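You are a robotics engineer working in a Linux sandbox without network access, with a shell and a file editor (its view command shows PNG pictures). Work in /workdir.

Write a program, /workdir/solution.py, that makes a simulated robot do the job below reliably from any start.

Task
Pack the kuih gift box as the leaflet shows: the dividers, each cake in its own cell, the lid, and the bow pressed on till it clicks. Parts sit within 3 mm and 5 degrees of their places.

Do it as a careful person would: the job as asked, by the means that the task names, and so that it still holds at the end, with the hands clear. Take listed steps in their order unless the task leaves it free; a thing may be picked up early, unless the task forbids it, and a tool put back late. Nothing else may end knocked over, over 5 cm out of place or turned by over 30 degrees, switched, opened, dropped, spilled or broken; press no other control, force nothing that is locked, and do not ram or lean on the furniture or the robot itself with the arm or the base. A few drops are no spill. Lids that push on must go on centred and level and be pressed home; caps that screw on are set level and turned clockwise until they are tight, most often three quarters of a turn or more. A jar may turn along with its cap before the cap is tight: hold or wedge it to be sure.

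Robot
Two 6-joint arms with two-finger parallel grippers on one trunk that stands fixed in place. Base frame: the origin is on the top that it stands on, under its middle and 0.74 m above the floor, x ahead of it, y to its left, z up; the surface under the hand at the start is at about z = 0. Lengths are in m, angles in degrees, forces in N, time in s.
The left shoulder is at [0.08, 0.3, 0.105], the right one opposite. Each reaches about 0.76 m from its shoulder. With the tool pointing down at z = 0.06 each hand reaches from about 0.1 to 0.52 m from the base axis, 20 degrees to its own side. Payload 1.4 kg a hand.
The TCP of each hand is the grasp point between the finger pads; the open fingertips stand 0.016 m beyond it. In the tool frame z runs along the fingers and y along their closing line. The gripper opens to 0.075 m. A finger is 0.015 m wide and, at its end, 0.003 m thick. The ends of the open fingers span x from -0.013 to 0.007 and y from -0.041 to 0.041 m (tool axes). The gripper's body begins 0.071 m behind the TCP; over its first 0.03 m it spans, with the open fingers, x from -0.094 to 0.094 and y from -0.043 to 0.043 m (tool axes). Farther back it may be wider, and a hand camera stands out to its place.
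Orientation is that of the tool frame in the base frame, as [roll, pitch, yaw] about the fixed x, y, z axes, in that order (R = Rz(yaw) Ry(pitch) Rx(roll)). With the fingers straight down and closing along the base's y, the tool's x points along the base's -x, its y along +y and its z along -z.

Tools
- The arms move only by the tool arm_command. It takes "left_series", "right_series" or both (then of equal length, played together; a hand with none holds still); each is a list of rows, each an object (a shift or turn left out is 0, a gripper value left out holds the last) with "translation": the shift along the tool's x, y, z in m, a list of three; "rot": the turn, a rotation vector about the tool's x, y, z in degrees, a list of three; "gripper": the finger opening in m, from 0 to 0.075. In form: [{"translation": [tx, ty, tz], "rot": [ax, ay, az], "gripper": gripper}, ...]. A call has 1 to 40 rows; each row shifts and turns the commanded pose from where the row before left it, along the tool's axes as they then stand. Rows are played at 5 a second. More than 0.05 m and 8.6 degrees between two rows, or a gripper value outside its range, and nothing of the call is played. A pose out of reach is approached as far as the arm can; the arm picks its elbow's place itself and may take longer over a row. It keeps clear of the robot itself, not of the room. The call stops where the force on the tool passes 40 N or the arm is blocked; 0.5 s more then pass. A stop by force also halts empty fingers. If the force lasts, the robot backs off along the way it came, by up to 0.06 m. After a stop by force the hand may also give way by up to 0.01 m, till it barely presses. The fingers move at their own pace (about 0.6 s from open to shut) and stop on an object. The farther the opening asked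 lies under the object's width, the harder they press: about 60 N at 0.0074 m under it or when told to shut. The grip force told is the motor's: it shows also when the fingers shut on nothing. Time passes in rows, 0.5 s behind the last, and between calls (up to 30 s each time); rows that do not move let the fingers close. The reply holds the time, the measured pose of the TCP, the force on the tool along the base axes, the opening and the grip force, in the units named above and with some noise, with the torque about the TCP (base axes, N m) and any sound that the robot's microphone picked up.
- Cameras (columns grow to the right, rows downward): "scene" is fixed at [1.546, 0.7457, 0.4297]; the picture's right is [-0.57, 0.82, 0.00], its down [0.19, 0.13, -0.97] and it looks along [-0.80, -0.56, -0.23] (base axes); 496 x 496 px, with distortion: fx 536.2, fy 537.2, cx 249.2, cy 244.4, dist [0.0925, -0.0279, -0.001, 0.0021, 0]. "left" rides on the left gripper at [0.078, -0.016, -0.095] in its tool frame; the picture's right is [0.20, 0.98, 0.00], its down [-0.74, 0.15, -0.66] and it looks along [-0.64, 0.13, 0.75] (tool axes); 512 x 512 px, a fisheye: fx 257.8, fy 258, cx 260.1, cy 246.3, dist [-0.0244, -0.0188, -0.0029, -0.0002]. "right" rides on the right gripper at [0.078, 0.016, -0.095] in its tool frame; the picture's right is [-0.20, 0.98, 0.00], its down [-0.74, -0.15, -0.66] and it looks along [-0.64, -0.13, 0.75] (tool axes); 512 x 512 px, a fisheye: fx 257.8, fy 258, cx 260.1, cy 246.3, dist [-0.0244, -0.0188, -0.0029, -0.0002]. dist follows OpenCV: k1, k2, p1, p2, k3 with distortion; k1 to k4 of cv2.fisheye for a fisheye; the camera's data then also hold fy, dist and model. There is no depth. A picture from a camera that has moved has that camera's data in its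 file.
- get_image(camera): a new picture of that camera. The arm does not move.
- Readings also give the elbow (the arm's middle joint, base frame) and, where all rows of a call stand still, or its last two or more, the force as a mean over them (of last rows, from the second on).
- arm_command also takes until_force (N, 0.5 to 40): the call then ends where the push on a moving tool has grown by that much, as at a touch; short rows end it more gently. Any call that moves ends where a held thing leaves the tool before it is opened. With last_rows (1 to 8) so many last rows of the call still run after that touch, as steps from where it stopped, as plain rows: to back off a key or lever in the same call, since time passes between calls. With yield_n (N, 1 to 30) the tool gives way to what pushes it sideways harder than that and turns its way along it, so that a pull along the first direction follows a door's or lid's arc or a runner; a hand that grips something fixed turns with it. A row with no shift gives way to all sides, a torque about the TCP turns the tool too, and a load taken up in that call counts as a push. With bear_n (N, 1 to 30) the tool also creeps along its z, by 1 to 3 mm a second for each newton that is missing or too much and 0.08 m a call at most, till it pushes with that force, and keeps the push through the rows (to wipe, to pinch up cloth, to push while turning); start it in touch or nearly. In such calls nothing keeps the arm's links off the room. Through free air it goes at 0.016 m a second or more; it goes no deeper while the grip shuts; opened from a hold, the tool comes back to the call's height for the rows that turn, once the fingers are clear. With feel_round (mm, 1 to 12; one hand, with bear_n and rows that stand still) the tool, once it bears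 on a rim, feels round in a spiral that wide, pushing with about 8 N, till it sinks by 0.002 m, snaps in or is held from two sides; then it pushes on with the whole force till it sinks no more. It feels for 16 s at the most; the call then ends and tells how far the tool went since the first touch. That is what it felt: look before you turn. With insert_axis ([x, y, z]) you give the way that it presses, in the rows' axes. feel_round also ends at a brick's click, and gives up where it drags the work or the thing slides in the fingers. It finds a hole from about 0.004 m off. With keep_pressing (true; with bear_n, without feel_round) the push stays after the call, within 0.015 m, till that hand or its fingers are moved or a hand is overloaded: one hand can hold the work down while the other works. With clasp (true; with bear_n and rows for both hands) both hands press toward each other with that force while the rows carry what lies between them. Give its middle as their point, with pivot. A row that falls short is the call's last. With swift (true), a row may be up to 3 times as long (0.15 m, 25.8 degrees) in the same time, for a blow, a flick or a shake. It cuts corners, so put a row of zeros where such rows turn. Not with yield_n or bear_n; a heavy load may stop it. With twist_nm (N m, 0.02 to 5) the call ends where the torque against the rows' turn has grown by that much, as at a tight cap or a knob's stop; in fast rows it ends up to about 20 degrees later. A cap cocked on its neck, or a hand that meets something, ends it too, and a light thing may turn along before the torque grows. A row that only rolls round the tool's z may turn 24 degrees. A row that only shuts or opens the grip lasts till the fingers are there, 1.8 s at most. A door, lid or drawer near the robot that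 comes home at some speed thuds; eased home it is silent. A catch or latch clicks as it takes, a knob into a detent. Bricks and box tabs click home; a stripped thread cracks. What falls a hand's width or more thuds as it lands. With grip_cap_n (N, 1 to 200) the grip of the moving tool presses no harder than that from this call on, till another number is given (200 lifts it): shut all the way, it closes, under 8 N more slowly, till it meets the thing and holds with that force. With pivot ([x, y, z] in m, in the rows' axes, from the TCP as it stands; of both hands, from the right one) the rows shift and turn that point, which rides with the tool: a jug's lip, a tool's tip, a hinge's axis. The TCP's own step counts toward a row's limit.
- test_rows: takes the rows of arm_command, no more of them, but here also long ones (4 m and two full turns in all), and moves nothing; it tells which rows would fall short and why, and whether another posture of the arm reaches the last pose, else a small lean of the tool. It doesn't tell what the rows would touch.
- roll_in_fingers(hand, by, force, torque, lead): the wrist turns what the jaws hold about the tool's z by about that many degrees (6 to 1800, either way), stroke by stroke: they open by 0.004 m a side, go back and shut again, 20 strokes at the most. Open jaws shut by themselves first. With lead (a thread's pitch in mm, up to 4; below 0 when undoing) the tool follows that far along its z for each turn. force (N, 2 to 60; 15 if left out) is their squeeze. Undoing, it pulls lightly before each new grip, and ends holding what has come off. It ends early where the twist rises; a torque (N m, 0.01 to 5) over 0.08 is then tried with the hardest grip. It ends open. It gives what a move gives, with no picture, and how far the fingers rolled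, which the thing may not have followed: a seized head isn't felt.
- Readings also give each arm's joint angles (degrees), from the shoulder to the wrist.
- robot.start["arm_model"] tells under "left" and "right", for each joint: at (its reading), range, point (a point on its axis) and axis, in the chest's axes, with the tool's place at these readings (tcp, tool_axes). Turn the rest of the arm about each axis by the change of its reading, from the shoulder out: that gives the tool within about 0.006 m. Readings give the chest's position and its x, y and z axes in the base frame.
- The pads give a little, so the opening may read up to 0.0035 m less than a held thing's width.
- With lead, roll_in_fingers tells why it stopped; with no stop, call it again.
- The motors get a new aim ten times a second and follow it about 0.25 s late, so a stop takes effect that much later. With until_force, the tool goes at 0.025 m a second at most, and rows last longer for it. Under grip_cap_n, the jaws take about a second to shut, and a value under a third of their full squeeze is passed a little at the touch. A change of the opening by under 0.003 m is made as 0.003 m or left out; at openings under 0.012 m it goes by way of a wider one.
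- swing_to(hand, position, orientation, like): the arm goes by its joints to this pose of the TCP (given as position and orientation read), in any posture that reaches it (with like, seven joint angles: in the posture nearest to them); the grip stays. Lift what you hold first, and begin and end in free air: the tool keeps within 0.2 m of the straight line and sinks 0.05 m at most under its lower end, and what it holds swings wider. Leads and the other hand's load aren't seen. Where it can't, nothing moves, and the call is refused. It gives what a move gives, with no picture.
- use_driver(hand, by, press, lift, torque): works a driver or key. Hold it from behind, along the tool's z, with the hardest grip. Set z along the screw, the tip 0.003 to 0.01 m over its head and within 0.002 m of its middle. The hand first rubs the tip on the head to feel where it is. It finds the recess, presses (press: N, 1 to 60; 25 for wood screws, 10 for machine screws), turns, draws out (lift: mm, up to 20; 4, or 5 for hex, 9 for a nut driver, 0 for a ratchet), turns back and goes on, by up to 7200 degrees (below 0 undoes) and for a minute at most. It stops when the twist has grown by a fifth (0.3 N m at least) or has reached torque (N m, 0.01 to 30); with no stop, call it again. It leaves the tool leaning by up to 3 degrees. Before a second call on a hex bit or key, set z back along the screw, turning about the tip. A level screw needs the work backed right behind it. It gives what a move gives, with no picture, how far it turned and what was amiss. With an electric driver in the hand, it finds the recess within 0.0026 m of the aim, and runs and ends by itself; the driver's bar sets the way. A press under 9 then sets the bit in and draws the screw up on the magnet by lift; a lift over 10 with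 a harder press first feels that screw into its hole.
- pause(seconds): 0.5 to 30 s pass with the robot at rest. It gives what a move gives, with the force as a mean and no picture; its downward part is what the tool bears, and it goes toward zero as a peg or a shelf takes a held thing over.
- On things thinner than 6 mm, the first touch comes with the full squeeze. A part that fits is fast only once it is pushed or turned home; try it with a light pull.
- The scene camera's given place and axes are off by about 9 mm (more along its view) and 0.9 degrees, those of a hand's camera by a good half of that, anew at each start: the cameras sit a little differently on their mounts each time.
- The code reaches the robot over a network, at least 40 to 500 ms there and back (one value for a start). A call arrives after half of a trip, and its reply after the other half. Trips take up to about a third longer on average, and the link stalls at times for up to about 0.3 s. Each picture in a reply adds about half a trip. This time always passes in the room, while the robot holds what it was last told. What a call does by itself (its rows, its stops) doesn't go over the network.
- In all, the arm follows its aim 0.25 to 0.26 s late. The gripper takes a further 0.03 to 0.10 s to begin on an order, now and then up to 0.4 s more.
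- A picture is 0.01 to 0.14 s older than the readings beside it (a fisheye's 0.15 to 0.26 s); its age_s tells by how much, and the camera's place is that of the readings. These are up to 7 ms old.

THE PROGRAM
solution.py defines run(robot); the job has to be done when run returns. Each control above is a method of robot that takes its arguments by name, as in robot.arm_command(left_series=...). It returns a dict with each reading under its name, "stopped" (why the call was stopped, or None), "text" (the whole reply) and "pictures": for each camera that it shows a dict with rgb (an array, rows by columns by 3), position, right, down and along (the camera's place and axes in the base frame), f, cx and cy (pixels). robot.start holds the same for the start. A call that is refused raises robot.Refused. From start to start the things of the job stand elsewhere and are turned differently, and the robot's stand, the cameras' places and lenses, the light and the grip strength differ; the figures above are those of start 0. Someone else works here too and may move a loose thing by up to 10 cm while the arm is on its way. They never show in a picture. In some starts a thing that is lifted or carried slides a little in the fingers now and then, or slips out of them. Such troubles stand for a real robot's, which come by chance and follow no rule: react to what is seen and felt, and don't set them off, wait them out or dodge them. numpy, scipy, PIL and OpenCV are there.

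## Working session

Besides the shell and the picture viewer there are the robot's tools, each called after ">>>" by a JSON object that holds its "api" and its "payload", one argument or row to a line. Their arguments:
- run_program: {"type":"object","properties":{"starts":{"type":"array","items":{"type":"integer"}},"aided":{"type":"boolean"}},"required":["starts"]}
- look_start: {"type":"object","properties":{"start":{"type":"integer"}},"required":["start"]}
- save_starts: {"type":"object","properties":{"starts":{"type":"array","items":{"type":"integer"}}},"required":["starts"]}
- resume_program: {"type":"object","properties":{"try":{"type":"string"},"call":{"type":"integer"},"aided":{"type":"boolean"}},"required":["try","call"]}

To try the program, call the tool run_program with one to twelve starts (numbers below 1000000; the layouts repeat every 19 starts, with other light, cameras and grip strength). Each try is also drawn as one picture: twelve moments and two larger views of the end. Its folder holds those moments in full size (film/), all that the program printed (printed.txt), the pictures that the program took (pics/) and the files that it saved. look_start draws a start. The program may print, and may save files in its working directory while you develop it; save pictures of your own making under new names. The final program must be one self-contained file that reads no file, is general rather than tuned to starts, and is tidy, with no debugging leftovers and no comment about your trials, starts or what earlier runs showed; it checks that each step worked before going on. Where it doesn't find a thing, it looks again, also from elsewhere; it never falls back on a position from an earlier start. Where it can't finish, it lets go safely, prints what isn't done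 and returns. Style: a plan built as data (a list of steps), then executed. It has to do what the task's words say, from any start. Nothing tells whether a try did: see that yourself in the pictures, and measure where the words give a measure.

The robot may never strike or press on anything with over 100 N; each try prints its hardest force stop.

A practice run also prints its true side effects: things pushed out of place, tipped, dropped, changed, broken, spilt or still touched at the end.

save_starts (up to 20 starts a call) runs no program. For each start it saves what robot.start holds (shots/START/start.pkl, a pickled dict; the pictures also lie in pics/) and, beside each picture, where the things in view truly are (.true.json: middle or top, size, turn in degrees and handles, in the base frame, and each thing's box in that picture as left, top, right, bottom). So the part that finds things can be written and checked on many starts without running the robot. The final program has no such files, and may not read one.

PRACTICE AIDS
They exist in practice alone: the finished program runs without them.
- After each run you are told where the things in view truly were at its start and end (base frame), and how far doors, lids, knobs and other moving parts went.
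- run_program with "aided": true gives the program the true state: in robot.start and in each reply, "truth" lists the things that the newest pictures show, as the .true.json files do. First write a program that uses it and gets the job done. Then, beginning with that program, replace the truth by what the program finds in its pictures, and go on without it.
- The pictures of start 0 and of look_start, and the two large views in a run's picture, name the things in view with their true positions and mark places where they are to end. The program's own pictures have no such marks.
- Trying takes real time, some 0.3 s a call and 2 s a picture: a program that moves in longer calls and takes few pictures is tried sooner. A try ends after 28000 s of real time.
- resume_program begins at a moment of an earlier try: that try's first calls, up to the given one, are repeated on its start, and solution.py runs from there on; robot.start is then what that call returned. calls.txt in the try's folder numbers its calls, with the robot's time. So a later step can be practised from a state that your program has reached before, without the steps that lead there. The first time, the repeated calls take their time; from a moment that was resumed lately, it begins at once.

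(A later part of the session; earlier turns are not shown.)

```bash
cd /workdir/dev; cat src/b_things.py src/f_arm.py src/k_plan.py
```

```text
# Colours as they look where the table has the first of them.
COLOUR = dict(table=(185, 150, 140), far=(170, 168, 152), hand=(55, 52, 50), card=(50, 47, 44), floor=(58, 55, 52),
              rib=(140, 122, 75), wood=(100, 70, 36), lemon=(165, 122, 38), white=(175, 168, 152),
              gold=(175, 130, 45), steel=(130, 122, 115), leaf=(58, 98, 35), pink=(205, 100, 135),
              yellow=(160, 115, 30), blue=(78, 98, 158), green=(74, 135, 48), red=(160, 40, 28),
              rice=(125, 122, 102), shade=(60, 55, 45), ribbon=(32, 100, 55), paper=(205, 203, 190), print=(95, 92, 82),
              crust=(165, 115, 32), crumb=(165, 128, 32))
STUFF = list(COLOUR)

PITCH = 61 * MM            # from cell to cell of the box
FLOOR = 6 * MM             # top of the box's floor
RIM = 38 * MM
LENGTH = 179 * MM          # of a divider
HEIGHT = 22 * MM
LID_SEAT = 26 * MM         # the lid's lower edge when it is on
LID_TOP = 16 * MM
STUD_FOOT = 17.6 * MM      # where the bow rests, over the lid's lower edge


def box_shape():
    wall = [(x, side * y, z) for side in (1, -1) for z in (3, 37.5) for x, y in ((90, 90), (92.6, 91), (91.8, 91.8))]
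    ribs = [('rib', [(x, slot + side * y, z) for x in (85.2, 90)
                     for y, z in ((2.1, 6), (5, 6), (2.1, 24.8), (4.4, 29.8), (5, 29.8))])
            for slot in (-30.5, 30.5) for side in (1, -1)]
    return Shape([('floor', brick((-90, 90), (-90, 90), (0, 6)), False)] + fourfold([('card', wall)] + ribs))


def divider_shape(stuff):
    return Shape([(stuff, [(side * x, y, z) for side in (1, -1) for y in (-1.5, 1.5)
                           for x, z in ((87, 0), (89.5, 2.3), (89.5, 20.5), (88, 22))])])


SLOTS = [(tint + ' divider', shift(0, y * MM, 6 * MM))
         for tint, y in (('yellow', -48), ('yellow', -16), ('white', 16), ('white', 48))]


def rack_shape():
    blocks = [('wood', brick((x - 10, x + 10), (y - 6.8, y + 6.8), (6, 13)), False)
              for x in (-62, 62) for y in (-48, -16, 16, 48)]
    return Shape([('wood', brick((-75.5, 75.5), (-59.5, 59.5), (0, 6)))] + blocks)


def cake_shape(*layers):
    return Shape([(stuff, slab(16, 2.1, zs)) for stuff, zs in layers])


def on_leaflet(u, v, out=0):
    """The point u mm from the leaflet's left edge and v mm up from its foot; x points out of its face."""
    return out - .485 * v, u - 214, .875 * v


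STEP_PICTURES = [[(u + 102.5 * (k % 4), v - 88 * (k // 4)) for u, v in ((46, 249), (98, 237), (77, 191), (24, 207))]
                 for k in range(7)]
PICTURES = STEP_PICTURES + [[(90, 87), (158, 72), (133, 12), (66, 32)], [(283, 12), (352, 12), (352, 81), (283, 81)]]


def leaflet_shape():
    board = [on_leaflet(*corner) for corner in brick((0, 428), (0, 303), (-3, 0))]
    return Shape([('paper', board)] + [('print', [on_leaflet(u, v, out) for u, v in picture for out in (0, .3)])
                                       for picture in PICTURES])


# A finger from its tip back: tool z, x of its back edge, and y of its inner and outer faces (mm).
FINGER = [(14, -1, .2, 2.7), (8, -10, .2, 3.8), (0, -17, .2, 5.3), (-9, -25.6, .8, 6.7), (-16, -31.7, 1.2, 8.7),
          (-28, -43, 2, 13.8), (-40, -52, 2.5, 18.7), (-49, -58, 2.5, 22.5), (-72, -75, 2.5, 24)]
FRONT = 7                  # tool x of the fingers' front faces (mm)


@functools.lru_cache(64)
def hand_shape(opening):
    """The gripper at an opening given in mm."""
    fingers = [('hand', [(x, side * (opening / 2 + y), z) for z, back, inner, outer in FINGER[i:i + 2]
                         for x, y in ((FRONT, 0), (FRONT, outer), (back, inner), (back, inner + 1))], i < 7)
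               for side in (1, -1) for i in range(len(FINGER) - 1)]
    return Shape(fingers + [('hand', brick((-90, 8), (-70, 70), (-112, -64)), False),
                            ('hand', brick((-70, -7), (-32, 32), (-220, -112)), False)])


@functools.lru_cache(64)
def hand_balls(opening, camera_y):
    """Balls (x, y, z, radius) that fill the gripper and its camera at an opening given in mm."""
    table, balls = np.array(FINGER, float)[::-1], []
    for z in (13, 8, 2, -5, -13, -23, -36, -52):
        back, outer = (np.interp(z, table[:, 0], table[:, column]) for column in (1, 3))
        for x, r in ((FRONT - outer / 2, outer / 2), ((FRONT + back) / 2, outer / 3), (back + 2, 2)):
            balls += [(x, side * (opening / 2 + r), z, r) for side in (1, -1)]
    balls += [(x, y, -88, 24) for x in (-68, -44, -20) for y in (-35, 0, 35)]
    balls += [(-44, 0, -125, 36), (-44, 0, -166, 42), (-80, 0, -166, 32)]
    balls += [(78, camera_y, -95, 16), (88, camera_y, -107, 16)]
    balls += [(52, camera_y, -112, 11), (26, camera_y / 2, -122, 11), (4, 0, -128, 14)]
    return np.array(balls) * MM


SHAPES = {
    'box': box_shape(),
    'yellow divider': divider_shape('lemon'),
    'white divider': divider_shape('white'),
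    'rack': rack_shape(),
    'leaflet': leaflet_shape(),
    'tray': Shape([('leaf', brick((-102, 102), (-102, 102), (0, 3.3)))] + fourfold(
        [('steel', [(x, side * (x - 2), z) for side in (1, -1)
                    for x, z in ((102, 0), (102, 4), (109, 11), (112, 10))])])),
    'pink cake': cake_shape(('pink', (0, 28))),
    'yellow cake': cake_shape(('yellow', (0, 28))),
    'blue cake': cake_shape(('blue', (0, 10)), ('rice', (10, 16)), ('blue', (16, 28))),
    'green cake': cake_shape(('rice', (0, 15.3)), ('green', (15.3, 28))),
    'red cake': Shape([('red', lathe([(15.9, 0), (17.5, 8), (16.7, 15), (13.4, 21), (5, 26)]))]),
    'lid': Shape(fourfold([('gold', [(x, side * x, z) for x in (87.6, 91.6) for side in (1, -1) for z in (16, 16.3)])])
                 + [('gold', lathe([(14.2, 16), (14.2, 17.6)])),
                    ('gold', lathe([(7.8, 17.6), (7.8, 31.3), (6.8, 32.3)]))]),
    'bow': Shape([('ribbon', lathe([(12.3, 0), (12.3, 17.2)])),
                  ('ribbon', lathe([(18, 17.2), (22.7, 22), (22.6, 27), (17, 32), (8, 36.8)]))]),
    'tin': Shape([('red', lathe([(94, 0), (97, 60), (97, 77), (92, 81)], 24)),
                  ('white', lathe([(75, 81), (75, 81.3)], 24))]),
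}

# The turn after which a thing looks the same again, where that is not a quarter turn.
PERIODS = {'yellow divider': 180, 'white divider': 180, 'rack': 180, 'leaflet': 360, 'red cake': 15, 'bow': 15,
           'tin': 15}

# In its cell a cake's sides are in the shade, and its top is what shows.
TOPS = {tint + ' cake': Shape([(tint, slab(16, 2.1, (27.5, 28))), ('shade', slab(16, 2.1, (0, 27.5)), False)])
        for tint in ('pink', 'yellow', 'blue', 'green')}

# What tells how a cake lies that may have fallen over.
TUMBLED = SHAPES | {
    'pink cake': cake_shape(*[('rice' if k % 2 else 'pink', (k * 28 / 9, (k + 1) * 28 / 9)) for k in range(9)]),
    'yellow cake': cake_shape(('crumb', (0, 27.5)), ('crust', (27.5, 28))),
    'red cake': Shape(SHAPES['red cake'].solids + [('leaf', lathe([(17, -.3), (17, 1)]))]),
}

# What an arm has to keep clear of, where that is more than the eye makes out.
BULKS = {
    'lid': Shape([('gold', brick((-97, 97), (-97, 97), (0, 16))), ('gold', lathe([(8, 16), (8, 32)], 8))]),
    'leaflet': Shape([('paper', [on_leaflet(u, v, 2) for u in (-4, 432) for v in (0, 307)]
                       + brick([-195], (-216, 216), [0])),
                      ('far', brick((-400, -245), (-1500, 1500), (0, 1500)))]),
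    'red cake': Shape([('red', lathe([(17.5, 0), (17.5, 26)], 8))]),
    'bow': Shape([('ribbon', lathe([(12.3, 0), (22.7, 20), (22.7, 30), (8, 37)], 8))]),
}
BULKS = SHAPES | BULKS
TRUNK = Shape([('hand', np.add(lathe([(50, 0), (50, 120)], 8), (30, 20, 0))),
               ('hand', np.add(lathe([(50, 120), (60, 900)], 8), (30, 20, 0)))]
              + [('hand', brick((0, 120), (y - 60, y + 60), (0, 90))) for y in (-300, 300)])


def square(half, z, count=4):
    """Points spread along the sides of a square."""
    side = [(half, y, z) for y in np.linspace(-half, half, 2 * count + 1)[1::2]]
    return np.concatenate([apply(about(2, k * np.pi / 2), side) for k in range(4)])


def ring(radius, z, count=12):
    return lathe([(radius, z)], count)


def cake_look(tint):
    return 0, [(tint, True, ring(7, 22, 6)), (tint, False, ring(36, 14))]


def divider_look(tint):
    along = np.linspace(-70, 70, 8)
    return 180, [(tint, True, [(0, 0, 14)]), (tint, True, brick(along, [0], [14])),
                 (tint, False, brick(along, (-25, 25), [14])), (tint, False, brick((-115, 115), [0], [14]))]


def laden_box_look(load):
    tops = [(kind.split()[0], True, ring(7, 26, 6) + pose[:3, 3] / MM) for kind, pose in load if 'cake' in kind]
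    return 360 if tops else 90, [('table', False, ring(80, 20)), ('dark', True, square(85, 30, 3)),
                                 ('dark', False, square(125, 10)), *tops]


# How each kind is first spotted: the turn after which it repeats (0: no turn is tried), and rows of
# (tint, whether these points have it, points in mm). The first row holds for any turn.
LOOKS = {
    'box': (0, [('dark', True, ring(75, 25)), ('dark', False, ring(145, 19, 24))]),
    'tray': (90, [('green', True, ring(40, 4) + ring(90, 4)), ('green', True, square(90, 4, 6)),
                  ('green', False, square(125, 8, 6))]),
    'full rack': (360, [('yellow', True, ring(30, 10)),
                        ('yellow', True, brick((-50, -25, 0, 25, 50), (-48, -16), [20])),
                        ('pale', True, brick((-70, -35, 0, 35, 70), (16, 48), [22])),
                        ('table', True, brick((-115, 115), (-48, 0, 48), [10]) + brick((-50, 0, 50), (-90, 90), [8]))]),
    'rack': (360, [('yellow', True, ring(30, 6)), ('yellow', True, brick((-65, -25, 25, 65), (-50, 50), [6])),
                   ('table', True, brick((-105, 105), (-48, 0, 48), [0]) + brick((-50, 0, 50), (-88, 88), [0]))]),
    'lid': (90, [('yellow', True, ring(3, 24, 4)), ('gilt', True, square(91, 16, 8)), ('gilt', False, square(55, 16))]),
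    'leaflet': (360, [('paper', True, [(-5, 0, 25)]), ('table', True, [(25, y, 0) for y in range(-200, 201, 50)]),
                      ('paper', False, [on_leaflet(*np.mean(picture, 0)) for picture in PICTURES]),
                      ('paper', True, [on_leaflet(*np.mean(picture, 0) + (du, 0)) for picture in PICTURES
                                       for du in (-50, 50)])]),
    'bow': (0, [('ribbon', True, ring(10, 25, 6)), ('ribbon', False, ring(42, 20))]),
    'tin': (0, [('red', True, ring(86, 81, 24)), ('pale', True, ring(63, 81)), ('red', False, ring(160, 50, 24))]),
    'green cake': (0, [('green', True, ring(7, 28, 6)), ('pale', True, brick([17], (-8, 0, 8), (5, 9, 13))),
                       ('bright', True, ring(7, 28, 6))]),
    **{tint + ' cake': cake_look(tint) for tint in ('pink', 'yellow', 'blue', 'red')},
    'yellow divider': divider_look('yellow'),
    'white divider': divider_look('pale'),
}
# The tint of each stuff, and the share of its pixels that usually shows it.
TINT_OF = dict(card=('dark', .7), lemon=('yellow', .9), white=('pale', .55), gold=('gilt', .55), leaf=('green', .7),
               pink=('pink', .55), yellow=('yellow', .95), blue=('blue', .9), green=('green', .9), rice=('pale', .7),
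               red=('red', .85), ribbon=('ribbon', .8), paper=('pale', .95), wood=('yellow', .9),
               crust=('crust', .8), crumb=('crumb', .8))


def tints_of(shape):
    return {tint for stuff, (tint, _) in TINT_OF.items() if STUFF.index(stuff) in shape.stuff}
# ---------------------------------------------------------------- moving

class Setback(Exception):
    """A move or a check did not go as meant; the things in doubt are looked for and the step is tried afresh."""

    def __init__(self, what, *doubted):
        super().__init__(what)
        self.doubted = doubted


FRICTION = np.array([.14, .35, .13, .2, .22, .17]) * DEG     # how far each joint trails its command
STIFFNESS = 550                                              # of the arm in touch (N a metre)


class Arm(Eye):
    """One arm. Poses are true ones in the base frame, except aim: the commanded pose, as the robot reads it."""

    def __init__(self, robot, belief, side):
        super().__init__(belief, side, robot.start)
        self.robot, self.aim, self.lead = robot, self.told(robot.start), np.zeros(6)
        self.held, self.reply, self.clicks, self.shunned = None, robot.start, 0, []
        self.camera_y = round(self.camera.local[1, 3] / MM)

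    @property
    def q(self):
        return self.flange.q

    @property
    def pose(self):
        return self.tool.pose

    @property
    def force(self):
        return np.array(self.reply.get(self.side + '_mean force', self.reply[self.side + '_ft_force']))

    @property
    def squeeze(self):
        return self.reply[self.side + '_grip_force']

    def joints_for(self, poses):
        return self.flange.joints_for(poses)

    def strain(self, q):
        """How awkward each posture is: 0 at best, infinite where a joint is at its end or the reach runs out."""
        room = np.minimum(q - self.chain.low, self.chain.high - q) / DEG
        room[..., 2] = np.minimum(room[..., 2], (q[..., 2] / DEG - 10) / 2)
        dislike = sum(6 * np.exp(-(norm(q - shunned) / .25) ** 2) for shunned in self.shunned)
        return np.where(room.min(-1) > 1, (4 / (np.maximum(room, 1) + 3)).sum(-1) - .4 + dislike, np.inf)

    def balls(self, q, opening=None):
        """Balls that fill the hand and the arm's links in each posture."""
        opening = self.opening if opening is None else opening
        hand = carry(self.flange.pose_at(q), hand_balls(round(opening / MM), self.camera_y))
        parts = np.array([0, .4, .7, 1, 1.2, 1.45, 1.7, 2, 2.5])
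        links = np.maximum(1 - abs(parts[:, None] - np.arange(4)), 0) @ self.chain.links(q)
        radii = np.broadcast_to(np.array([50, 40, 40, 55, 65, 55, 45, 42, 42])[:, None] * MM, links.shape[:-1] + (1,))
        return np.concatenate([hand, np.concatenate([links, radii], -1)], -2)

    def send(self, poses, grip=None, **options):
        """Commands these poses, one a row; tells why the robot stopped short, if it did."""
        steps = untwist(inv(np.r_[[self.aim], poses[:-1]]) @ poses)
        rows = [dict(translation=step[:3].tolist(), rot=(step[3:] / DEG).tolist()) for step in steps]
        if grip is not None:
            rows[0]['gripper'] = float(np.clip(grip, 0, .075))
        for first in range(0, len(rows), 40):
            self.reply = self.robot.arm_command(**{self.side + '_series': rows[first:first + 40]}, **options)
            self.aim = poses[min(first + 40, len(rows)) - 1]
            self.moved(self.chain.joints(self.told(self.reply)))
            self.opening = self.reply[self.side + '_width']
            self.clicks += any(sound in str(self.reply.get('heard')) for sound in ('snap', 'click'))
            balked = 'out of reach' in self.reply['text']
            if balked:
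                self.shunned.append(self.chain.joints(poses[-1]))
            if self.reply['stopped'] or balked:
                self.aim, self.lead = self.told(self.reply), np.zeros(6)
                return self.reply['stopped'] or 'out of reach'

    def follow(self, path, stride, free=False, **options):
        """Moves through these postures by at most stride a row, leading each joint by its friction."""
        path = np.r_[[self.q], path]
        fine = np.concatenate([np.linspace(a, b, 12)[1:] for a, b in zip(path, path[1:])])
        start, leads = self.chain.joints(self.aim), [self.lead]
        for change in np.diff(fine, axis=0, prepend=path[:1]):
            leads.append(np.clip(leads[-1] + 3 * change, -FRICTION, FRICTION))
        fine = np.r_[[start], fine + leads[1:] + np.linspace(1, 0, len(fine))[:, None] * (start - self.q - self.lead)]
        poses = self.chain.tool(fine)
        steps = untwist(inv(poses[:-1]) @ poses[1:])
        way = np.r_[0, np.cumsum(np.maximum(norm(steps[:, :3]) / stride,
                                            norm(steps[:, 3:]) / min(stride * 5, 7.5 * DEG)) + 1e-9)]
        marks = np.linspace(0, way[-1], int(way[-1]) + 2)[1:]
        if way[-1] > 2:
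            marks = np.r_[marks[0] / 3, marks[:-1], marks[-1] - marks[0] / 3, marks[-1]]
        rows = np.stack([np.interp(marks, way, joint) for joint in fine.T], -1)
        rows = np.r_[rows, rows[-1:].repeat(2 * free, 0)]
        self.lead = leads[-1]
        stopped = self.send(self.chain.tool(rows), **options)
        if free and not stopped:
            self.aim = self.chain.tool(rows[-1] + .3 * (self.q + self.lead - rows[-1]))
        return stopped

    def line(self, *goals, stride=.01, loosely=False, **options):
        """Moves the tool straight to each of these poses in turn; loosely, only as nearly as the joints allow."""
        poses = [between(a, b, np.linspace(0, 1, 9)[1:]) for a, b in zip([self.pose, *goals], goals)]
        path = self.joints_for(np.concatenate(poses) @ inv(self.tool.local))
        if loosely:
            bent = path + np.maximum(7 * DEG - path[:, 2:3], 0) * [0, -.5, 1, -.5, 0, 0]
            path = np.clip(bent, self.chain.low + DEG, self.chain.high - DEG)
        elif path[-1, 2] < 2 * DEG or (path[3:] < self.chain.low).any() or (path[3:] > self.chain.high).any():
            raise Setback('the way is out of reach')
        return self.follow(path, stride, **options)

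    def miss(self, goal, lever=.04):
        """How far the tool is from a pose; height counts half, a turn as it shows at the end of the lever."""
        return np.hypot(norm((goal - self.pose)[:3, 3] * [1, 1, .5]), lever * apart(goal, self.pose)[1])

    def settle(self, goal, within=.8 * MM, lever=.04):
        """Brings the tool to rest closely at a pose in free air."""
        for _ in range(5):
            if self.miss(goal, lever) < within:
                return
            if self.line(goal, free=True) or (self.pose - goal)[2, 3] > 5 * MM and self.force[2] > 10:
                raise Setback('the hand met something')

    def press(self, force):
        """Leans straight down, harder and harder, till the tool bears this force or something clicks."""
        clicks = self.clicks
        for _ in range(16):
            depth = np.clip((force + 2 - self.force[2]) / STIFFNESS, 3 * MM, 8 * MM)
            stopped = self.send((shift(z=-depth) @ self.aim)[None].repeat(3, 0))
            if stopped or self.clicks > clicks or self.force[2] > force:
                break
        self.send(between(self.aim, shift(z=-2 * MM) @ self.told(self.reply), [.25, .5, .75, 1]))
        return self.clicks > clicks

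    def grip(self, opening, force=200):
        """Moves the fingers till they rest, pressing with no more than this force."""
        self.send(self.aim[None].repeat(2 if force > 8 else 5, 0), grip=opening, grip_cap_n=force)
        for _ in range(4):
            before = self.opening
            if abs(before - opening) < 1.6 * MM or self.squeeze > min(force, 40) * .7:
                break
            self.send(self.aim[None].repeat(2, 0))
            if abs(self.opening - before) < .4 * MM:
                break
# ---------------------------------------------------------------- the plan

@dataclass(eq=False)
class Part:
    """One part of the leaflet: its picture's number, its kind and its place in the box's axes."""
    picture: int
    kind: str
    place: np.ndarray

    @property
    def family(self):
        return self.kind.split()[-1]


@dataclass
class Step:
    """One step of the plan: what it is called, the packer's job that does it, and that job's arguments."""
    title: str
    job: Callable
    details: tuple = ()


def in_cell(picture, tint, column, row):
    return Part(picture, tint + ' cake', shift(column * PITCH, row * PITCH, FLOOR))


def packing(parts, later=()):
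    """A step for each of these parts; they and the later ones are to go in with the box in one place."""
    return [Step(f'put in the {part.kind} of picture {part.picture}', Packer.pack, (part, [*parts[k + 1:], *later]))
            for k, part in enumerate(parts)]


DIVIDERS = [Part(2, 'yellow divider', flat(0, PITCH / 2, 0, FLOOR)),
            Part(2, 'yellow divider', flat(0, -PITCH / 2, 0, FLOOR)),
            Part(3, 'white divider', flat(PITCH / 2, 0, np.pi / 2, FLOOR)),
            Part(3, 'white divider', flat(-PITCH / 2, 0, np.pi / 2, FLOOR))]
CAKES = [in_cell(4, 'yellow', 1, 1), in_cell(4, 'pink', 0, 1), in_cell(4, 'blue', -1, 1),
         in_cell(5, 'red', 0, 0), in_cell(5, 'green', 1, 0), in_cell(5, 'green', -1, 0),
         in_cell(6, 'blue', 1, -1), in_cell(6, 'pink', 0, -1), in_cell(6, 'yellow', -1, -1)]
LID = Part(7, 'lid', shift(z=LID_SEAT))
BOW = Part(8, 'bow', shift(z=LID_SEAT + STUD_FOOT))

PLAN = [
    Step('lift the hands', Packer.rise),
    Step('find everything', Packer.survey),
    Step('draw far dividers within reach', Packer.draw_dividers, (DIVIDERS,)),
    Step('stand the box for the dividers', Packer.stage, (DIVIDERS,)),
    *packing(DIVIDERS),
    Step('draw a far lid within reach', Packer.draw_lid, ([*CAKES, LID, BOW],)),
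    Step('stand the box for the cakes', Packer.stage, ([*CAKES, LID, BOW],)),
    *packing(CAKES, [LID, BOW]),
    *[Step(f'check the {cake.kind} of picture {cake.picture} again', Packer.pack, (cake, [])) for cake in CAKES],
    Step('press the lid on', Packer.pack, (LID, [BOW])),
    Step('press the bow on till it clicks', Packer.pack, (BOW, [])),
]


def run(robot):
    packer, left = Packer(robot), list(PLAN)
    try:
        while left:
            packer.persist(left[0].job, *left[0].details)
            left.pop(0)
    except Setback as setback:
        print(f'Gave up: {setback}. Not done:', '; '.join(step.title for step in left))
    packer.let_go()
    if not left:
        print('The box is packed.')
```

```bash
cd /workdir/dev; cat src/d_belief.py src/e_eye.py; cat xf.py dr2.sh res.sh lb.sh mem2.py
```

```text
# ---------------------------------------------------------------- what is known

class Belief:
    """One Kalman filter over the errors of both arms, their cameras and the places of all things."""

    def __init__(self):
        self.cover, self.members = np.zeros((0, 0)), {}

    def join(self, member, sigma):
        known = len(self.cover)
        self.cover = np.pad(self.cover, (0, len(sigma)))
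        self.members[member], member.slot = sigma, slice(known, len(self.cover))
        self.loosen(member, sigma)

    def forget(self):
        """Doubts everything again as at the start."""
        for member, sigma in self.members.items():
            member.forget()
            self.loosen(member, sigma, keep=0)

    def loosen(self, member, sigma, keep=1.):
        """Adds doubt to a member's part of the state; keep is how much of the old error lasts."""
        self.cover[member.slot] *= keep
        self.cover[:, member.slot] *= keep
        self.cover[member.slot, member.slot] += covariance(sigma)

    def fuse(self, J, weight, pull):
        """Takes in a measurement of J @ state that is given in information form."""
        PJ = self.cover @ J.T
        gain = PJ @ np.linalg.inv(np.eye(len(J)) + weight @ J @ PJ)
        self.cover = self.cover - gain @ weight @ PJ.T
        self.cover = (self.cover + self.cover.T) / 2
        for member in self.members:
            member.correct(gain[member.slot] @ pull)


class Node:
    """A pose that is held relative to a parent node (None: the robot's base frame)."""

    def __init__(self, belief, parent, local, sigma):
        self.belief, self.parent, self.local, self.first = belief, parent, local, (parent, local)
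        belief.join(self, sigma)

    @property
    def pose(self):
        return self.local if self.parent is None else self.parent.pose @ self.local

    def jacobian(self):
        """How the node moves, as a twist in the base frame, with each number of the filter's state."""
        J = np.zeros((6, len(self.belief.cover))) if self.parent is None else self.parent.jacobian()
        J[:, self.slot] += adjoint(self.pose)
        return J

    def correct(self, change):
        self.local = self.local @ twist(change)

    def forget(self):
        self.parent, self.local = self.first

    def relabel(self, turn):
        """Turns the node's axes about their z, as a symmetric thing allows."""
        cover, A = self.belief.cover, adjoint(about(2, -turn))
        self.local = self.local @ about(2, turn)
        cover[self.slot] = A @ cover[self.slot]
        cover[:, self.slot] = cover[:, self.slot] @ A.T

    def put(self, parent, pose, sigma):
        """Starts afresh at this pose in the base frame, riding on another parent."""
        self.parent, self.local = parent, pose if parent is None else inv(parent.pose) @ pose
        self.belief.loosen(self, sigma, keep=0)


class Chain:
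    """An arm's nominal kinematics, in closed form and for stacks of poses.

    Joints: heading, shoulder (from upright), elbow (from straight), wrist pitch, wrist yaw, roll.
    """

    def __init__(self, model, chest):
        joints = [0, 1, 3, 4, 5, 6]
        points, axes = np.array(model['point'])[joints] + chest, np.array(model['axis'])[joints]
        tool = frame(np.array(model['tcp']) + chest, np.array(model['tool_axes']).T)
        wrist = points[5] + axes[5] * ((points[4] - points[5]) @ axes[5])
        self.base = points[0] * [1, 1, 0]
        self.shoulder = np.array([norm((points[1] - points[0])[:2]), points[1, 2]])
        self.lengths = norm(np.diff([*points[1:4], wrist], axis=0))
        self.tip = (tool[:3, 3] - wrist) @ tool[:3, :3]
        sense = np.sign([axes[0, 2], 1, 1, 1, axes[4] @ tool[:3, 0], axes[5] @ tool[:3, 2]])
        travel = (np.array(model['range']).T - model['at'])[:, joints] * DEG
        self.low, self.high = np.sort(self.joints(tool) + sense * travel, axis=0)

    def joints(self, tool):
        """The joint angles for a tool pose; the elbow is straight (0) where it is out of reach."""
        wrist = tool[..., :3, 3] - tool[..., :3, :3] @ self.tip - self.base
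        heading = np.arctan2(wrist[..., 1], wrist[..., 0])
        M = about(2, -heading) @ tool
        pitch = np.arctan2(M[..., 0, 2], M[..., 2, 2]) % (2 * np.pi)
        upper, fore, last = self.lengths
        r = norm(wrist[..., :2]) - self.shoulder[0] - last * np.sin(pitch)
        z = wrist[..., 2] - self.shoulder[1] - last * np.cos(pitch)
        elbow = np.arccos(np.clip((r * r + z * z - upper ** 2 - fore ** 2) / (2 * upper * fore), -1, 1))
        lean = np.arctan2(r, z) - np.arctan2(fore * np.sin(elbow), upper + fore * np.cos(elbow))
        return np.stack([heading, lean, elbow, pitch - lean - elbow, -np.arcsin(np.clip(M[..., 1, 2], -1, 1)),
                         np.arctan2(M[..., 1, 0], M[..., 1, 1])], -1)

    def links(self, q):
        """The places of the shoulder, the elbow and the two wrist joints."""
        angles = np.cumsum(q[..., 1:4], -1)
        steps = self.lengths[:, None] * np.stack([np.sin(angles), np.cos(angles)], -1)
        r, z = np.moveaxis(self.shoulder + np.tri(4, 3, -1) @ steps, -1, 0)
        return self.base + np.stack([r * np.cos(q[..., :1]), r * np.sin(q[..., :1]), z], -1)

    def tool(self, q):
        turn = about(2, q[..., 0]) @ about(1, q[..., 1:4].sum(-1)) @ about(0, q[..., 4]) @ about(2, q[..., 5])
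        return frame(self.links(q)[..., 3, :]) @ turn @ frame(self.tip)

    def loads(self, q):
        """The weight's torque on each joint (N m), roughly."""
        links, heading = self.links(q), np.stack([np.cos(q[..., 0]), np.sin(q[..., 0])], -1)
        hand = apply(self.tool(q), [(-.03, 0, -.09)])
        r = (np.concatenate([links, hand], -2)[..., :2] * heading[..., None, :]).sum(-1)
        weights = np.array([0, 10, 7, 6, 7])
        return np.stack([(r[..., k + 1:] - r[..., k:k + 1]) @ weights[k + 1:] for k in range(3)], -1)


class Flange:
    """The tool as it truly stands for given motor angles: joint offsets, sag and a shifted base."""

    LASH = .08 * DEG
    USUAL = np.array([0, .2, -.3, 0, 0, 0, .05, .055, .3]) * DEG     # six joint offsets, and three sags a N m

    def __init__(self, belief, chain, q):
        self.chain, self.q, self.lash, self.errors = chain, q, 0., self.USUAL
        self.base = Node(belief, None, frame(chain.base + [.0028, 0, -.0018]) @ about(1, -.75 * DEG),
                         spread(2, 2, 2, .2, .2, .1))
        belief.join(self, np.array([.5, .4, .4, 2.8, 1.8, 2.6, .03, .03, .1]) * DEG)
        # The arm is set up so that joint offsets leave the TCP in place when it points down at mid reach.
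        middle = chain.joints(frame(chain.base + [.33, 0, .1]) @ about(1, np.pi))
        self.pinned = (chain.tool(middle + 1e-6 * np.eye(6)) - chain.tool(middle))[:, :3, 3].T / 1e-6

    def correct(self, change):
        self.errors = self.errors + change

    def forget(self):
        """The wrist's offsets are the large ones: what was learnt of them stays as the first guess."""
        self.errors = np.r_[self.USUAL[:3], self.errors[3:6], self.USUAL[6:]]

    def bent(self, q):
        """True minus read joint angles."""
        return self.errors[:6] + (self.errors[6:] * self.chain.loads(q)) @ np.eye(3, 6, 1) + self.lash * np.eye(6)[0]

    def mounting(self):
        return self.base.pose @ frame(-self.chain.base - self.pinned @ self.errors[:6])

    def pose_at(self, q):
        return self.mounting() @ self.chain.tool(q + self.bent(q))

    def joints_for(self, pose):
        q = self.chain.joints(inv(self.mounting()) @ pose)
        return q - self.bent(q - self.bent(q))

    @property
    def pose(self):
        return self.pose_at(self.q)

    def jacobian(self):
        poses = self.mounting() @ self.chain.tool(self.q + self.bent(self.q) + 1e-6 * np.eye(7, 6, -1))
        screws = untwist(poses[1:] @ inv(poses[0])).T / 1e-6
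        J = self.base.jacobian()
        J[:, self.slot] = np.c_[screws - np.eye(6, 3) @ self.pinned, screws[:, 1:4] * self.chain.loads(self.q)]
        return J
IN_PADS = spread(3, .4, 3, .5, 3, .5)           # how far a held thing may slide unnoticed, in the tool's axes

CAKE_IN_PADS = spread(.6, .4, .6, .5, 1, .5)


class Thing(Node):
    """A thing on the table. Its pose counts once it is found; it is missed while it is not seen where it was.

    A cake that may have fallen over is tumbled, until it is seen to stand upright. Its sights are the views of it
    with their best guesses, and facing is the way that its top leaned when it was last set down.
    """

    def __init__(self, belief, kind):
        super().__init__(belief, None, np.eye(4), np.zeros(6))
        self.kind, self.shape, self.bulk = kind, SHAPES[kind], BULKS[kind]
        self.found, self.missed, self.tumbled, self.seen, self.merit = False, False, False, -2, 0.
        self.family, self.home = kind.split()[-1], None
        self.stood, self.taken_at, self.taken_from = np.eye(4), None, None      # its pose, the tool's and its parent
        self.period, self.sights, self.facing = PERIODS.get(kind, 90) * DEG, {}, np.zeros(2)

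    def put(self, parent, pose, sigma):
        super().put(parent, pose, sigma)
        shapes = TUMBLED if self.tumbled else TOPS if isinstance(parent, Thing) and self.kind in TOPS else SHAPES
        self.shape = shapes[self.kind]

    def tumble(self):
        self.tumbled, self.sights = True, {}
        self.put(None, self.pose, ROUGH)

    def forget(self):
        super().forget()
        self.found = self.missed = False

    def play(self):
        """The ways in which a held thing may slide in the pads, in its own axes.

        A cake hangs straight under the pads and does little but sink; the lid may also spin.
        """
        cake = self.family == 'cake'
        own = spread(.3, .3, 3 if cake else .3, .1, .1, 3 * (self.kind == 'lid'))
        return np.c_[adjoint(inv(self.local)) * (CAKE_IN_PADS if cake else IN_PADS), np.diag(own)]

    def squeeze(self, opening):
        """A cake or the bow gives way between the pads."""
        if self.family in ('cake', 'bow'):
            shape = SHAPES[self.kind]
            self.shape = shape.squeezed(self.local[1, :3], np.clip(opening / 2 / shape.high[1], .5, 1))


GROUND = Shape([('table', brick((-1500, 1500), (-1500, 1500), (-10, 0)))])
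WOBBLE = spread(.6, .6, .6, .15, .15, .15)      # what the arm's model leaves unexplained in a new posture
BLUR = spread(.25, .25, .25, .12, .12, .12)     # what a match gets wrong however clear the picture is
NUDGE = spread(3, 3, .3, .1, .1, 3)             # how far a resting thing may have been pushed unnoticed
ROUGH = spread(15, 15, .5, .1, .1, 12)          # how well a thing's pose is known when it is first spotted


@dataclass
class Fixed:
    """A pose that the filter does not change."""
    pose: np.ndarray

    @staticmethod
    def jacobian():
        return 0


class Eye:
    """One hand's tool and camera as nodes of the filter."""

    def __init__(self, belief, side, start):
        self.belief, self.side = belief, side
        self.chain = Chain(start['arm_model'][side], np.round(start['chest position'], 3))
        picture = start['pictures'][side]
        axes = np.array([picture['right'], picture['down'], picture['along']]).T
        read = self.told(start)
        self.flange = Flange(belief, self.chain, self.chain.joints(read))
        self.tool = Node(belief, self.flange, np.eye(4), WOBBLE)
        mount = inv(read) @ frame(picture['position'], Rotation.from_matrix(axes).as_matrix())
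        self.camera = Node(belief, self.tool, mount, spread(3.5, 3.5, 3.5, .5, .5, .5))
        self.opening, self.balance, self.view, self.merits = start[side + '_width'], PALETTE[0], None, []

    def told(self, reply):
        turn = Rotation.from_euler('xyz', reply[self.side + '_orientation'], degrees=True)
        return frame(reply[self.side + '_position'], turn.as_matrix())

    def moved(self, q):
        """Takes in new motor angles: the gears' play changes sides and the unexplained error fades."""
        flange, change = self.flange, q - self.flange.q
        flange.q, flange.lash = q, np.clip(flange.lash - change[0], -flange.LASH, flange.LASH)
        keep = np.exp(-norm(change) / .6)
        self.tool.local = twist(keep * untwist(self.tool.local))
        self.belief.loosen(self.tool, WOBBLE * np.sqrt(1 - keep ** 2), keep)

    def take(self, picture, empty):
        """Makes a picture the current view; empty fingers in it tell how the camera sits."""
        self.view = View(picture, self.camera.pose, self.balance)
        self.balance, hand = self.view.balance, hand_shape(round(self.opening / MM * 2) / 2)
        if empty:
            match = self.match(self.tool, hand, [], spread(.3, .3, .3, .1, .1, .1))
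            if match.share > .5:
                self.accept(self.tool, match, spread(.5, .3, .5, .5, .5, .5))
        self.view.cover(hand, inv(self.camera.local))

    def frozen(self):
        """A copy that keeps the present view and the place it was taken from."""
        eye = copy.copy(self)
        eye.camera = Fixed(self.camera.pose)
        return eye

    def relation(self, node):
        """How a node's pose as the camera sees it depends on the filter's state."""
        return adjoint(inv(node.pose)) @ (node.jacobian() - self.camera.jacobian())

    def scene(self, things):
        seen_from = inv(self.camera.pose)
        return [(GROUND, seen_from)] + [(thing.shape, seen_from @ thing.pose) for thing in things]

    def match(self, node, shape, others, slack, start=None):
        J = self.relation(node)
        doubt = J @ self.belief.cover @ J.T + covariance(slack)
        return Match(self.view, shape, inv(self.camera.pose) @ node.pose, doubt, self.scene(others), start)

    def accept(self, node, match, blur=BLUR, slack=None):
        """Feeds a match to the filter. One that disagrees with it is put down to the thing having moved."""
        J, soften = self.relation(node), np.linalg.inv(np.eye(6) + match.weight * blur ** 2)
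        weight, pull = soften @ match.weight, soften @ match.pull
        doubt = J @ self.belief.cover @ J.T
        scaled = np.linalg.solve(np.eye(6) + weight @ doubt, pull)
        rest = match.offset - doubt @ scaled
        match.surprise = scaled @ doubt @ scaled + rest @ weight @ rest
        if slack is not None and match.surprise > 20:
            self.belief.loosen(node, slack)
        self.belief.fuse(J, weight, pull)
import sys;sys.path.insert(0,'/workdir/dev')
from harness import *
def job(W):
    try:steps(W,range(len(PLAN)));print('ALL DONE')
    except Setback as e:print('GAVE UP',e);ck(W,'fail')
    W.let_go()
def run(robot):main(robot,job)
#!/bin/bash
# dr2.sh RUN|- k0 k1 seed prob
cd /workdir/dev; r="'$1/ck_$2.pkl'"; [ $1 = - ] && r=None
sed "s#RESUME#$r#; s/K0/$2/g; s/K1/$3/; s/SEED/$4/; s/PROB/$5/" xdrop2.py > /tmp/xr.py; python3 build.py /tmp/xr.py; [ $1 = - ] || grep "CK $2 " ../runs/$1/log.txt
#!/bin/bash
# res.sh RUN k0 [k1]: builds a solution that resumes at step k0
cd /workdir/dev; sed "s/RUN/$1/; s/K0/$2/g; s/K1/${3:-30}/" xr.py > /tmp/xr.py; python3 build.py /tmp/xr.py; grep "CK $2 " ../runs/$1/log.txt
#!/bin/bash
# lb.sh RUN pattern before after : compact log round every match
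sed 's/ miss.*//; s/stopped in row \([0-9]*\) ([a-z ]*): the held thing left the tool.*/LEFT@\1/; s/; the commanded pose.*//; s/lag \[[^]]*\] //; s/  */ /g; s/\[ /[/g' ../runs/$1/log.txt | grep -B${3:-4} -A${4:-0} -- "$2" | cut -c1-${W:-150}
from harness import *
import resource,tracemalloc,pickle,os
run=sys.argv[1]
R=Replay(f'/workdir/runs/{run}/rec.pkl');CFG.update(draw=False,out='/tmp/rp');os.makedirs('/tmp/rp',exist_ok=True)
PEAK={};stack=[]
def wrapf(cls,name):
    old=getattr(cls,name)
    def new(*a,**k):
        cur,pk=tracemalloc.get_traced_memory()
        if stack:stack[-1]=max(stack[-1],pk)
        tracemalloc.reset_peak();stack.append(0)
        try:return old(*a,**k)
        finally:
            pk=max(stack.pop(),tracemalloc.get_traced_memory()[1]);PEAK[name]=max(PEAK.get(name,0),(pk-cur)/1e6)
            if stack:stack[-1]=max(stack[-1],pk)
    setattr(cls,name,new)
for c,ns in ((Packer,'room stand guess_ease righting lid_haul tugs way look route floor_plan efforts seek seek_tumbled vantages'),(View,'spot'),(Slides,'__init__')):
    for n in ns.split():wrapf(c,n)
tracemalloc.start()
W=Packer(R)
try:
    for k in range(int(sys.argv[2])):W.persist(PLAN[k].job,*PLAN[k].details)
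except Replay.End as e:print('end',e)
print({k:round(v) for k,v in PEAK.items()},'now',tracemalloc.get_traced_memory()[0]/1e6)
```

```bash
cd /workdir/dev; cat src/a_geometry.py | sed -n 1,211p
```

```text
"""Packs the kuih gift box as its leaflet shows: four dividers, nine cakes, the lid and the bow.

The hand cameras find each thing by its colours and match its outline to a model. All matches go into one Kalman
filter, which also learns how the arms and the cameras truly stand. What lies out of easy reach is first drawn
nearer, and the box is slid to where the hands can work in it. Every step is checked by sight and by feel, and is
taken up afresh after a setback. The plan is at the end of the file.
"""
import contextlib
import copy
import functools
import itertools
import time
from dataclasses import dataclass
from typing import Callable

import cv2
import numpy as np
from scipy.sparse import csr_matrix
from scipy.sparse.csgraph import dijkstra
from scipy.spatial import ConvexHull, cKDTree
from scipy.spatial.transform import Rotation

MM = 0.001
DEG = np.pi / 180


# ---------------------------------------------------------------- rigid motions

def frame(p=(0, 0, 0), R=np.eye(3)):
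    """The 4 x 4 pose with origin p and axes R; either may be a stack."""
    p, R = np.asarray(p, float), np.asarray(R, float)
    T = np.zeros(np.broadcast_shapes(p.shape[:-1], R.shape[:-2]) + (4, 4))
    T[..., :3, :3], T[..., :3, 3], T[..., 3, 3] = R, p, 1
    return T


def about(axis, angle):
    """The turn about the x, y or z axis (0, 1, 2), as a pose."""
    angle = np.asarray(angle, float)
    T, i, j = np.zeros(angle.shape + (4, 4)), (axis + 1) % 3, (axis + 2) % 3
    T[..., axis, axis] = T[..., 3, 3] = 1
    T[..., i, i] = T[..., j, j] = np.cos(angle)
    T[..., j, i], T[..., i, j] = np.sin(angle), -np.sin(angle)
    return T


def shift(x=0., y=0., z=0.):
    return frame(np.stack(np.broadcast_arrays(x, y, z), -1))


def flat(x, y, yaw=0., z=0.):
    return shift(x, y, z) @ about(2, yaw)


def yaw_of(T):
    return np.arctan2(T[..., 1, 0], T[..., 0, 0])


def inv(T):
    R = np.swapaxes(T[..., :3, :3], -1, -2)
    return frame(-(R @ T[..., :3, 3:])[..., 0], R)


def apply(T, points):
    """Points (n x 3) carried by a pose, or by each of a stack of poses."""
    return np.asarray(points) @ np.swapaxes(T[..., :3, :3], -1, -2) + T[..., None, :3, 3]


def twist(x):
    """The pose for six numbers: a shift and a rotation vector."""
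    x = np.array(x, float)
    return frame(x[..., :3], Rotation.from_rotvec(x[..., 3:]).as_matrix())


def untwist(T):
    return np.concatenate([T[..., :3, 3], Rotation.from_matrix(T[..., :3, :3]).as_rotvec()], -1)


def apart(a, b):
    """The distance and the angle between two poses."""
    step = untwist(inv(a) @ b)
    return np.array([norm(step[:3]), norm(step[3:])])


def adjoint(T):
    """Carries a small twist from a pose's own axes to its parent's."""
    R, A = T[:3, :3], np.zeros((6, 6))
    A[:3, :3], A[3:, 3:], A[:3, 3:] = R, R, np.cross(T[:3, 3], R.T).T
    return A


def norm(v):
    return np.linalg.norm(v, axis=-1)


def unit(v):
    return v / (norm(v)[..., None] + 1e-12)


def wrap(angle, period=2 * np.pi):
    return (angle + period / 2) % period - period / 2


def spread(*values):
    """Six standard deviations, given in mm and degrees."""
    return np.array(values) * np.repeat([MM, DEG], 3)


def covariance(sigma):
    """From standard deviations, or from a matrix whose columns are independent ways to be off."""
    return sigma @ sigma.T if sigma.ndim == 2 else np.diag(sigma ** 2)


# ---------------------------------------------------------------- shapes

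class Shape:
    """A union of convex solids, each given as (stuff, corners in mm[, whether its outline is used])."""

    def __init__(self, solids):
        self.solids = solids
        self.stuff = np.array([STUFF.index(solid[0]) for solid in solids])
        self.corners = [np.array(solid[1], float) * MM for solid in solids]
        planes, edges, owners = [], [], []
        for k, (solid, V) in enumerate(zip(solids, self.corners)):
            hull = ConvexHull(V)
            planes.append(np.unique(hull.equations.round(6) + 0., axis=0))
            for i, (triangle, neighbours) in enumerate(zip(hull.simplices, hull.neighbors)):
                for corner, j in enumerate(neighbours):
                    a, b = hull.equations[[i, j], :3]
                    if j > i and a @ b < .9999:
                        edges.append([*V[np.delete(triangle, corner)], a, b])
                        owners.append(k)
        self.planes = np.array([np.resize(p, (max(map(len, planes)), 4)) for p in planes])
        self.edges, self.owners = np.array(edges), np.array(owners)
        self.traced = np.array([len(solid) < 3 or solid[2] for solid in solids])
        every = np.concatenate(self.corners)
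        self.low, self.high = every.min(0), every.max(0)
        self.middle, self.radius = (self.low + self.high) / 2, norm(self.high - self.low) / 2

    def hit(self, eye, rays):
        """How far along each ray the shape begins (inf if it is missed), and the stuff met there."""
        far, stuff = np.full(len(rays), np.inf), np.zeros(len(rays), int)
        near = norm(np.cross(self.middle - eye, unit(rays))) < self.radius
        if near.any():
            slope = np.tensordot(rays[near], self.planes[..., :3], (1, 2))
            t = -(self.planes @ np.r_[eye, 1]) / np.where(slope == 0, 1e-12, slope)
            enter, leave = np.where(slope < 0, t, 0).max(-1), np.where(slope >= 0, t, np.inf).min(-1)
            enter = np.where((enter < leave) & (enter > 0), enter, np.inf)
            far[near], stuff[near] = enter.min(1), self.stuff[enter.argmin(1)]
        return far, stuff

    def gap(self, pose, balls):
        """The least room between the shape and each set of balls (x, y, z, radius), never overstated."""
        local = (balls[..., :3] - pose[:3, 3]) @ pose[:3, :3]
        far = norm(np.maximum(abs(local - self.middle) - (self.high - self.low) / 2, 0))
        near = far < balls[..., 3] + .03
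        if near.any():
            sides = (np.tensordot(local[near], self.planes[..., :3], (1, 2)) + self.planes[..., 3]).max(-1).min(-1)
            far[near] = np.where(far[near] > 0, np.maximum(far[near], sides), sides)
        return (far - balls[..., 3]).min(-1)

    def squeezed(self, axis, scale):
        """The shape as it is when it has given way along an axis."""
        squeeze = np.eye(3) + (scale - 1) * np.outer(axis, axis)
        return Shape([(stuff, np.array(corners) @ squeeze, *rest) for stuff, corners, *rest in self.solids])

    def laden(self, load):
        """The shape together with a load of others: (shape, pose)."""
        return Shape(self.solids + [(stuff, apply(pose, np.array(corners) * MM) / MM, *rest)
                                    for shape, pose in load for stuff, corners, *rest in shape.solids])

    def balls(self):
        """Small balls strung along the shape's edges."""
        points = np.concatenate([np.linspace(a, b, int(norm(b - a) / .015) + 2) for a, b in self.edges[:, :2]])
        points = points[np.unique((points / .008).round(), axis=0, return_index=True)[1]]
        return np.insert(points, 3, MM, 1)


def carry(T, balls):
    centres = apply(T, balls[:, :3])
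    return np.concatenate([centres, np.broadcast_to(balls[:, 3:], centres.shape[:-1] + (1,))], -1)


def between(start, end, parts):
    """Poses at these parts of the straight way from one pose to another."""
    parts = np.asarray(parts, float)[:, None]
    turn = twist(parts * untwist(frame(R=end[:3, :3] @ start[:3, :3].T)))[:, :3, :3]
    return frame(start[:3, 3] + parts * (end - start)[:3, 3], turn @ start[:3, :3])


def brick(xs, ys, zs):
    return list(itertools.product(xs, ys, zs))


def lathe(profile, sides=16):
    """Corners of a round solid with this (radius, height) profile."""
    angles = np.arange(sides) * 2 * np.pi / sides
    grow = 2 / (1 + np.cos(np.pi / sides))
    return [(grow * r * np.cos(a), grow * r * np.sin(a), z) for r, z in profile for a in angles]


def slab(half, corner, zs):
    """Corners of a square layer with cut corners."""
    return [(sx * x, sy * y, z) for sx, sy, z in brick((1, -1), (1, -1), zs)
            for x, y in ((half, half - corner), (half - corner, half))]


def fourfold(solids):
    return [(stuff, apply(about(2, k * np.pi / 2), corners), *rest)
            for k in range(4) for stuff, corners, *rest in solids]
```

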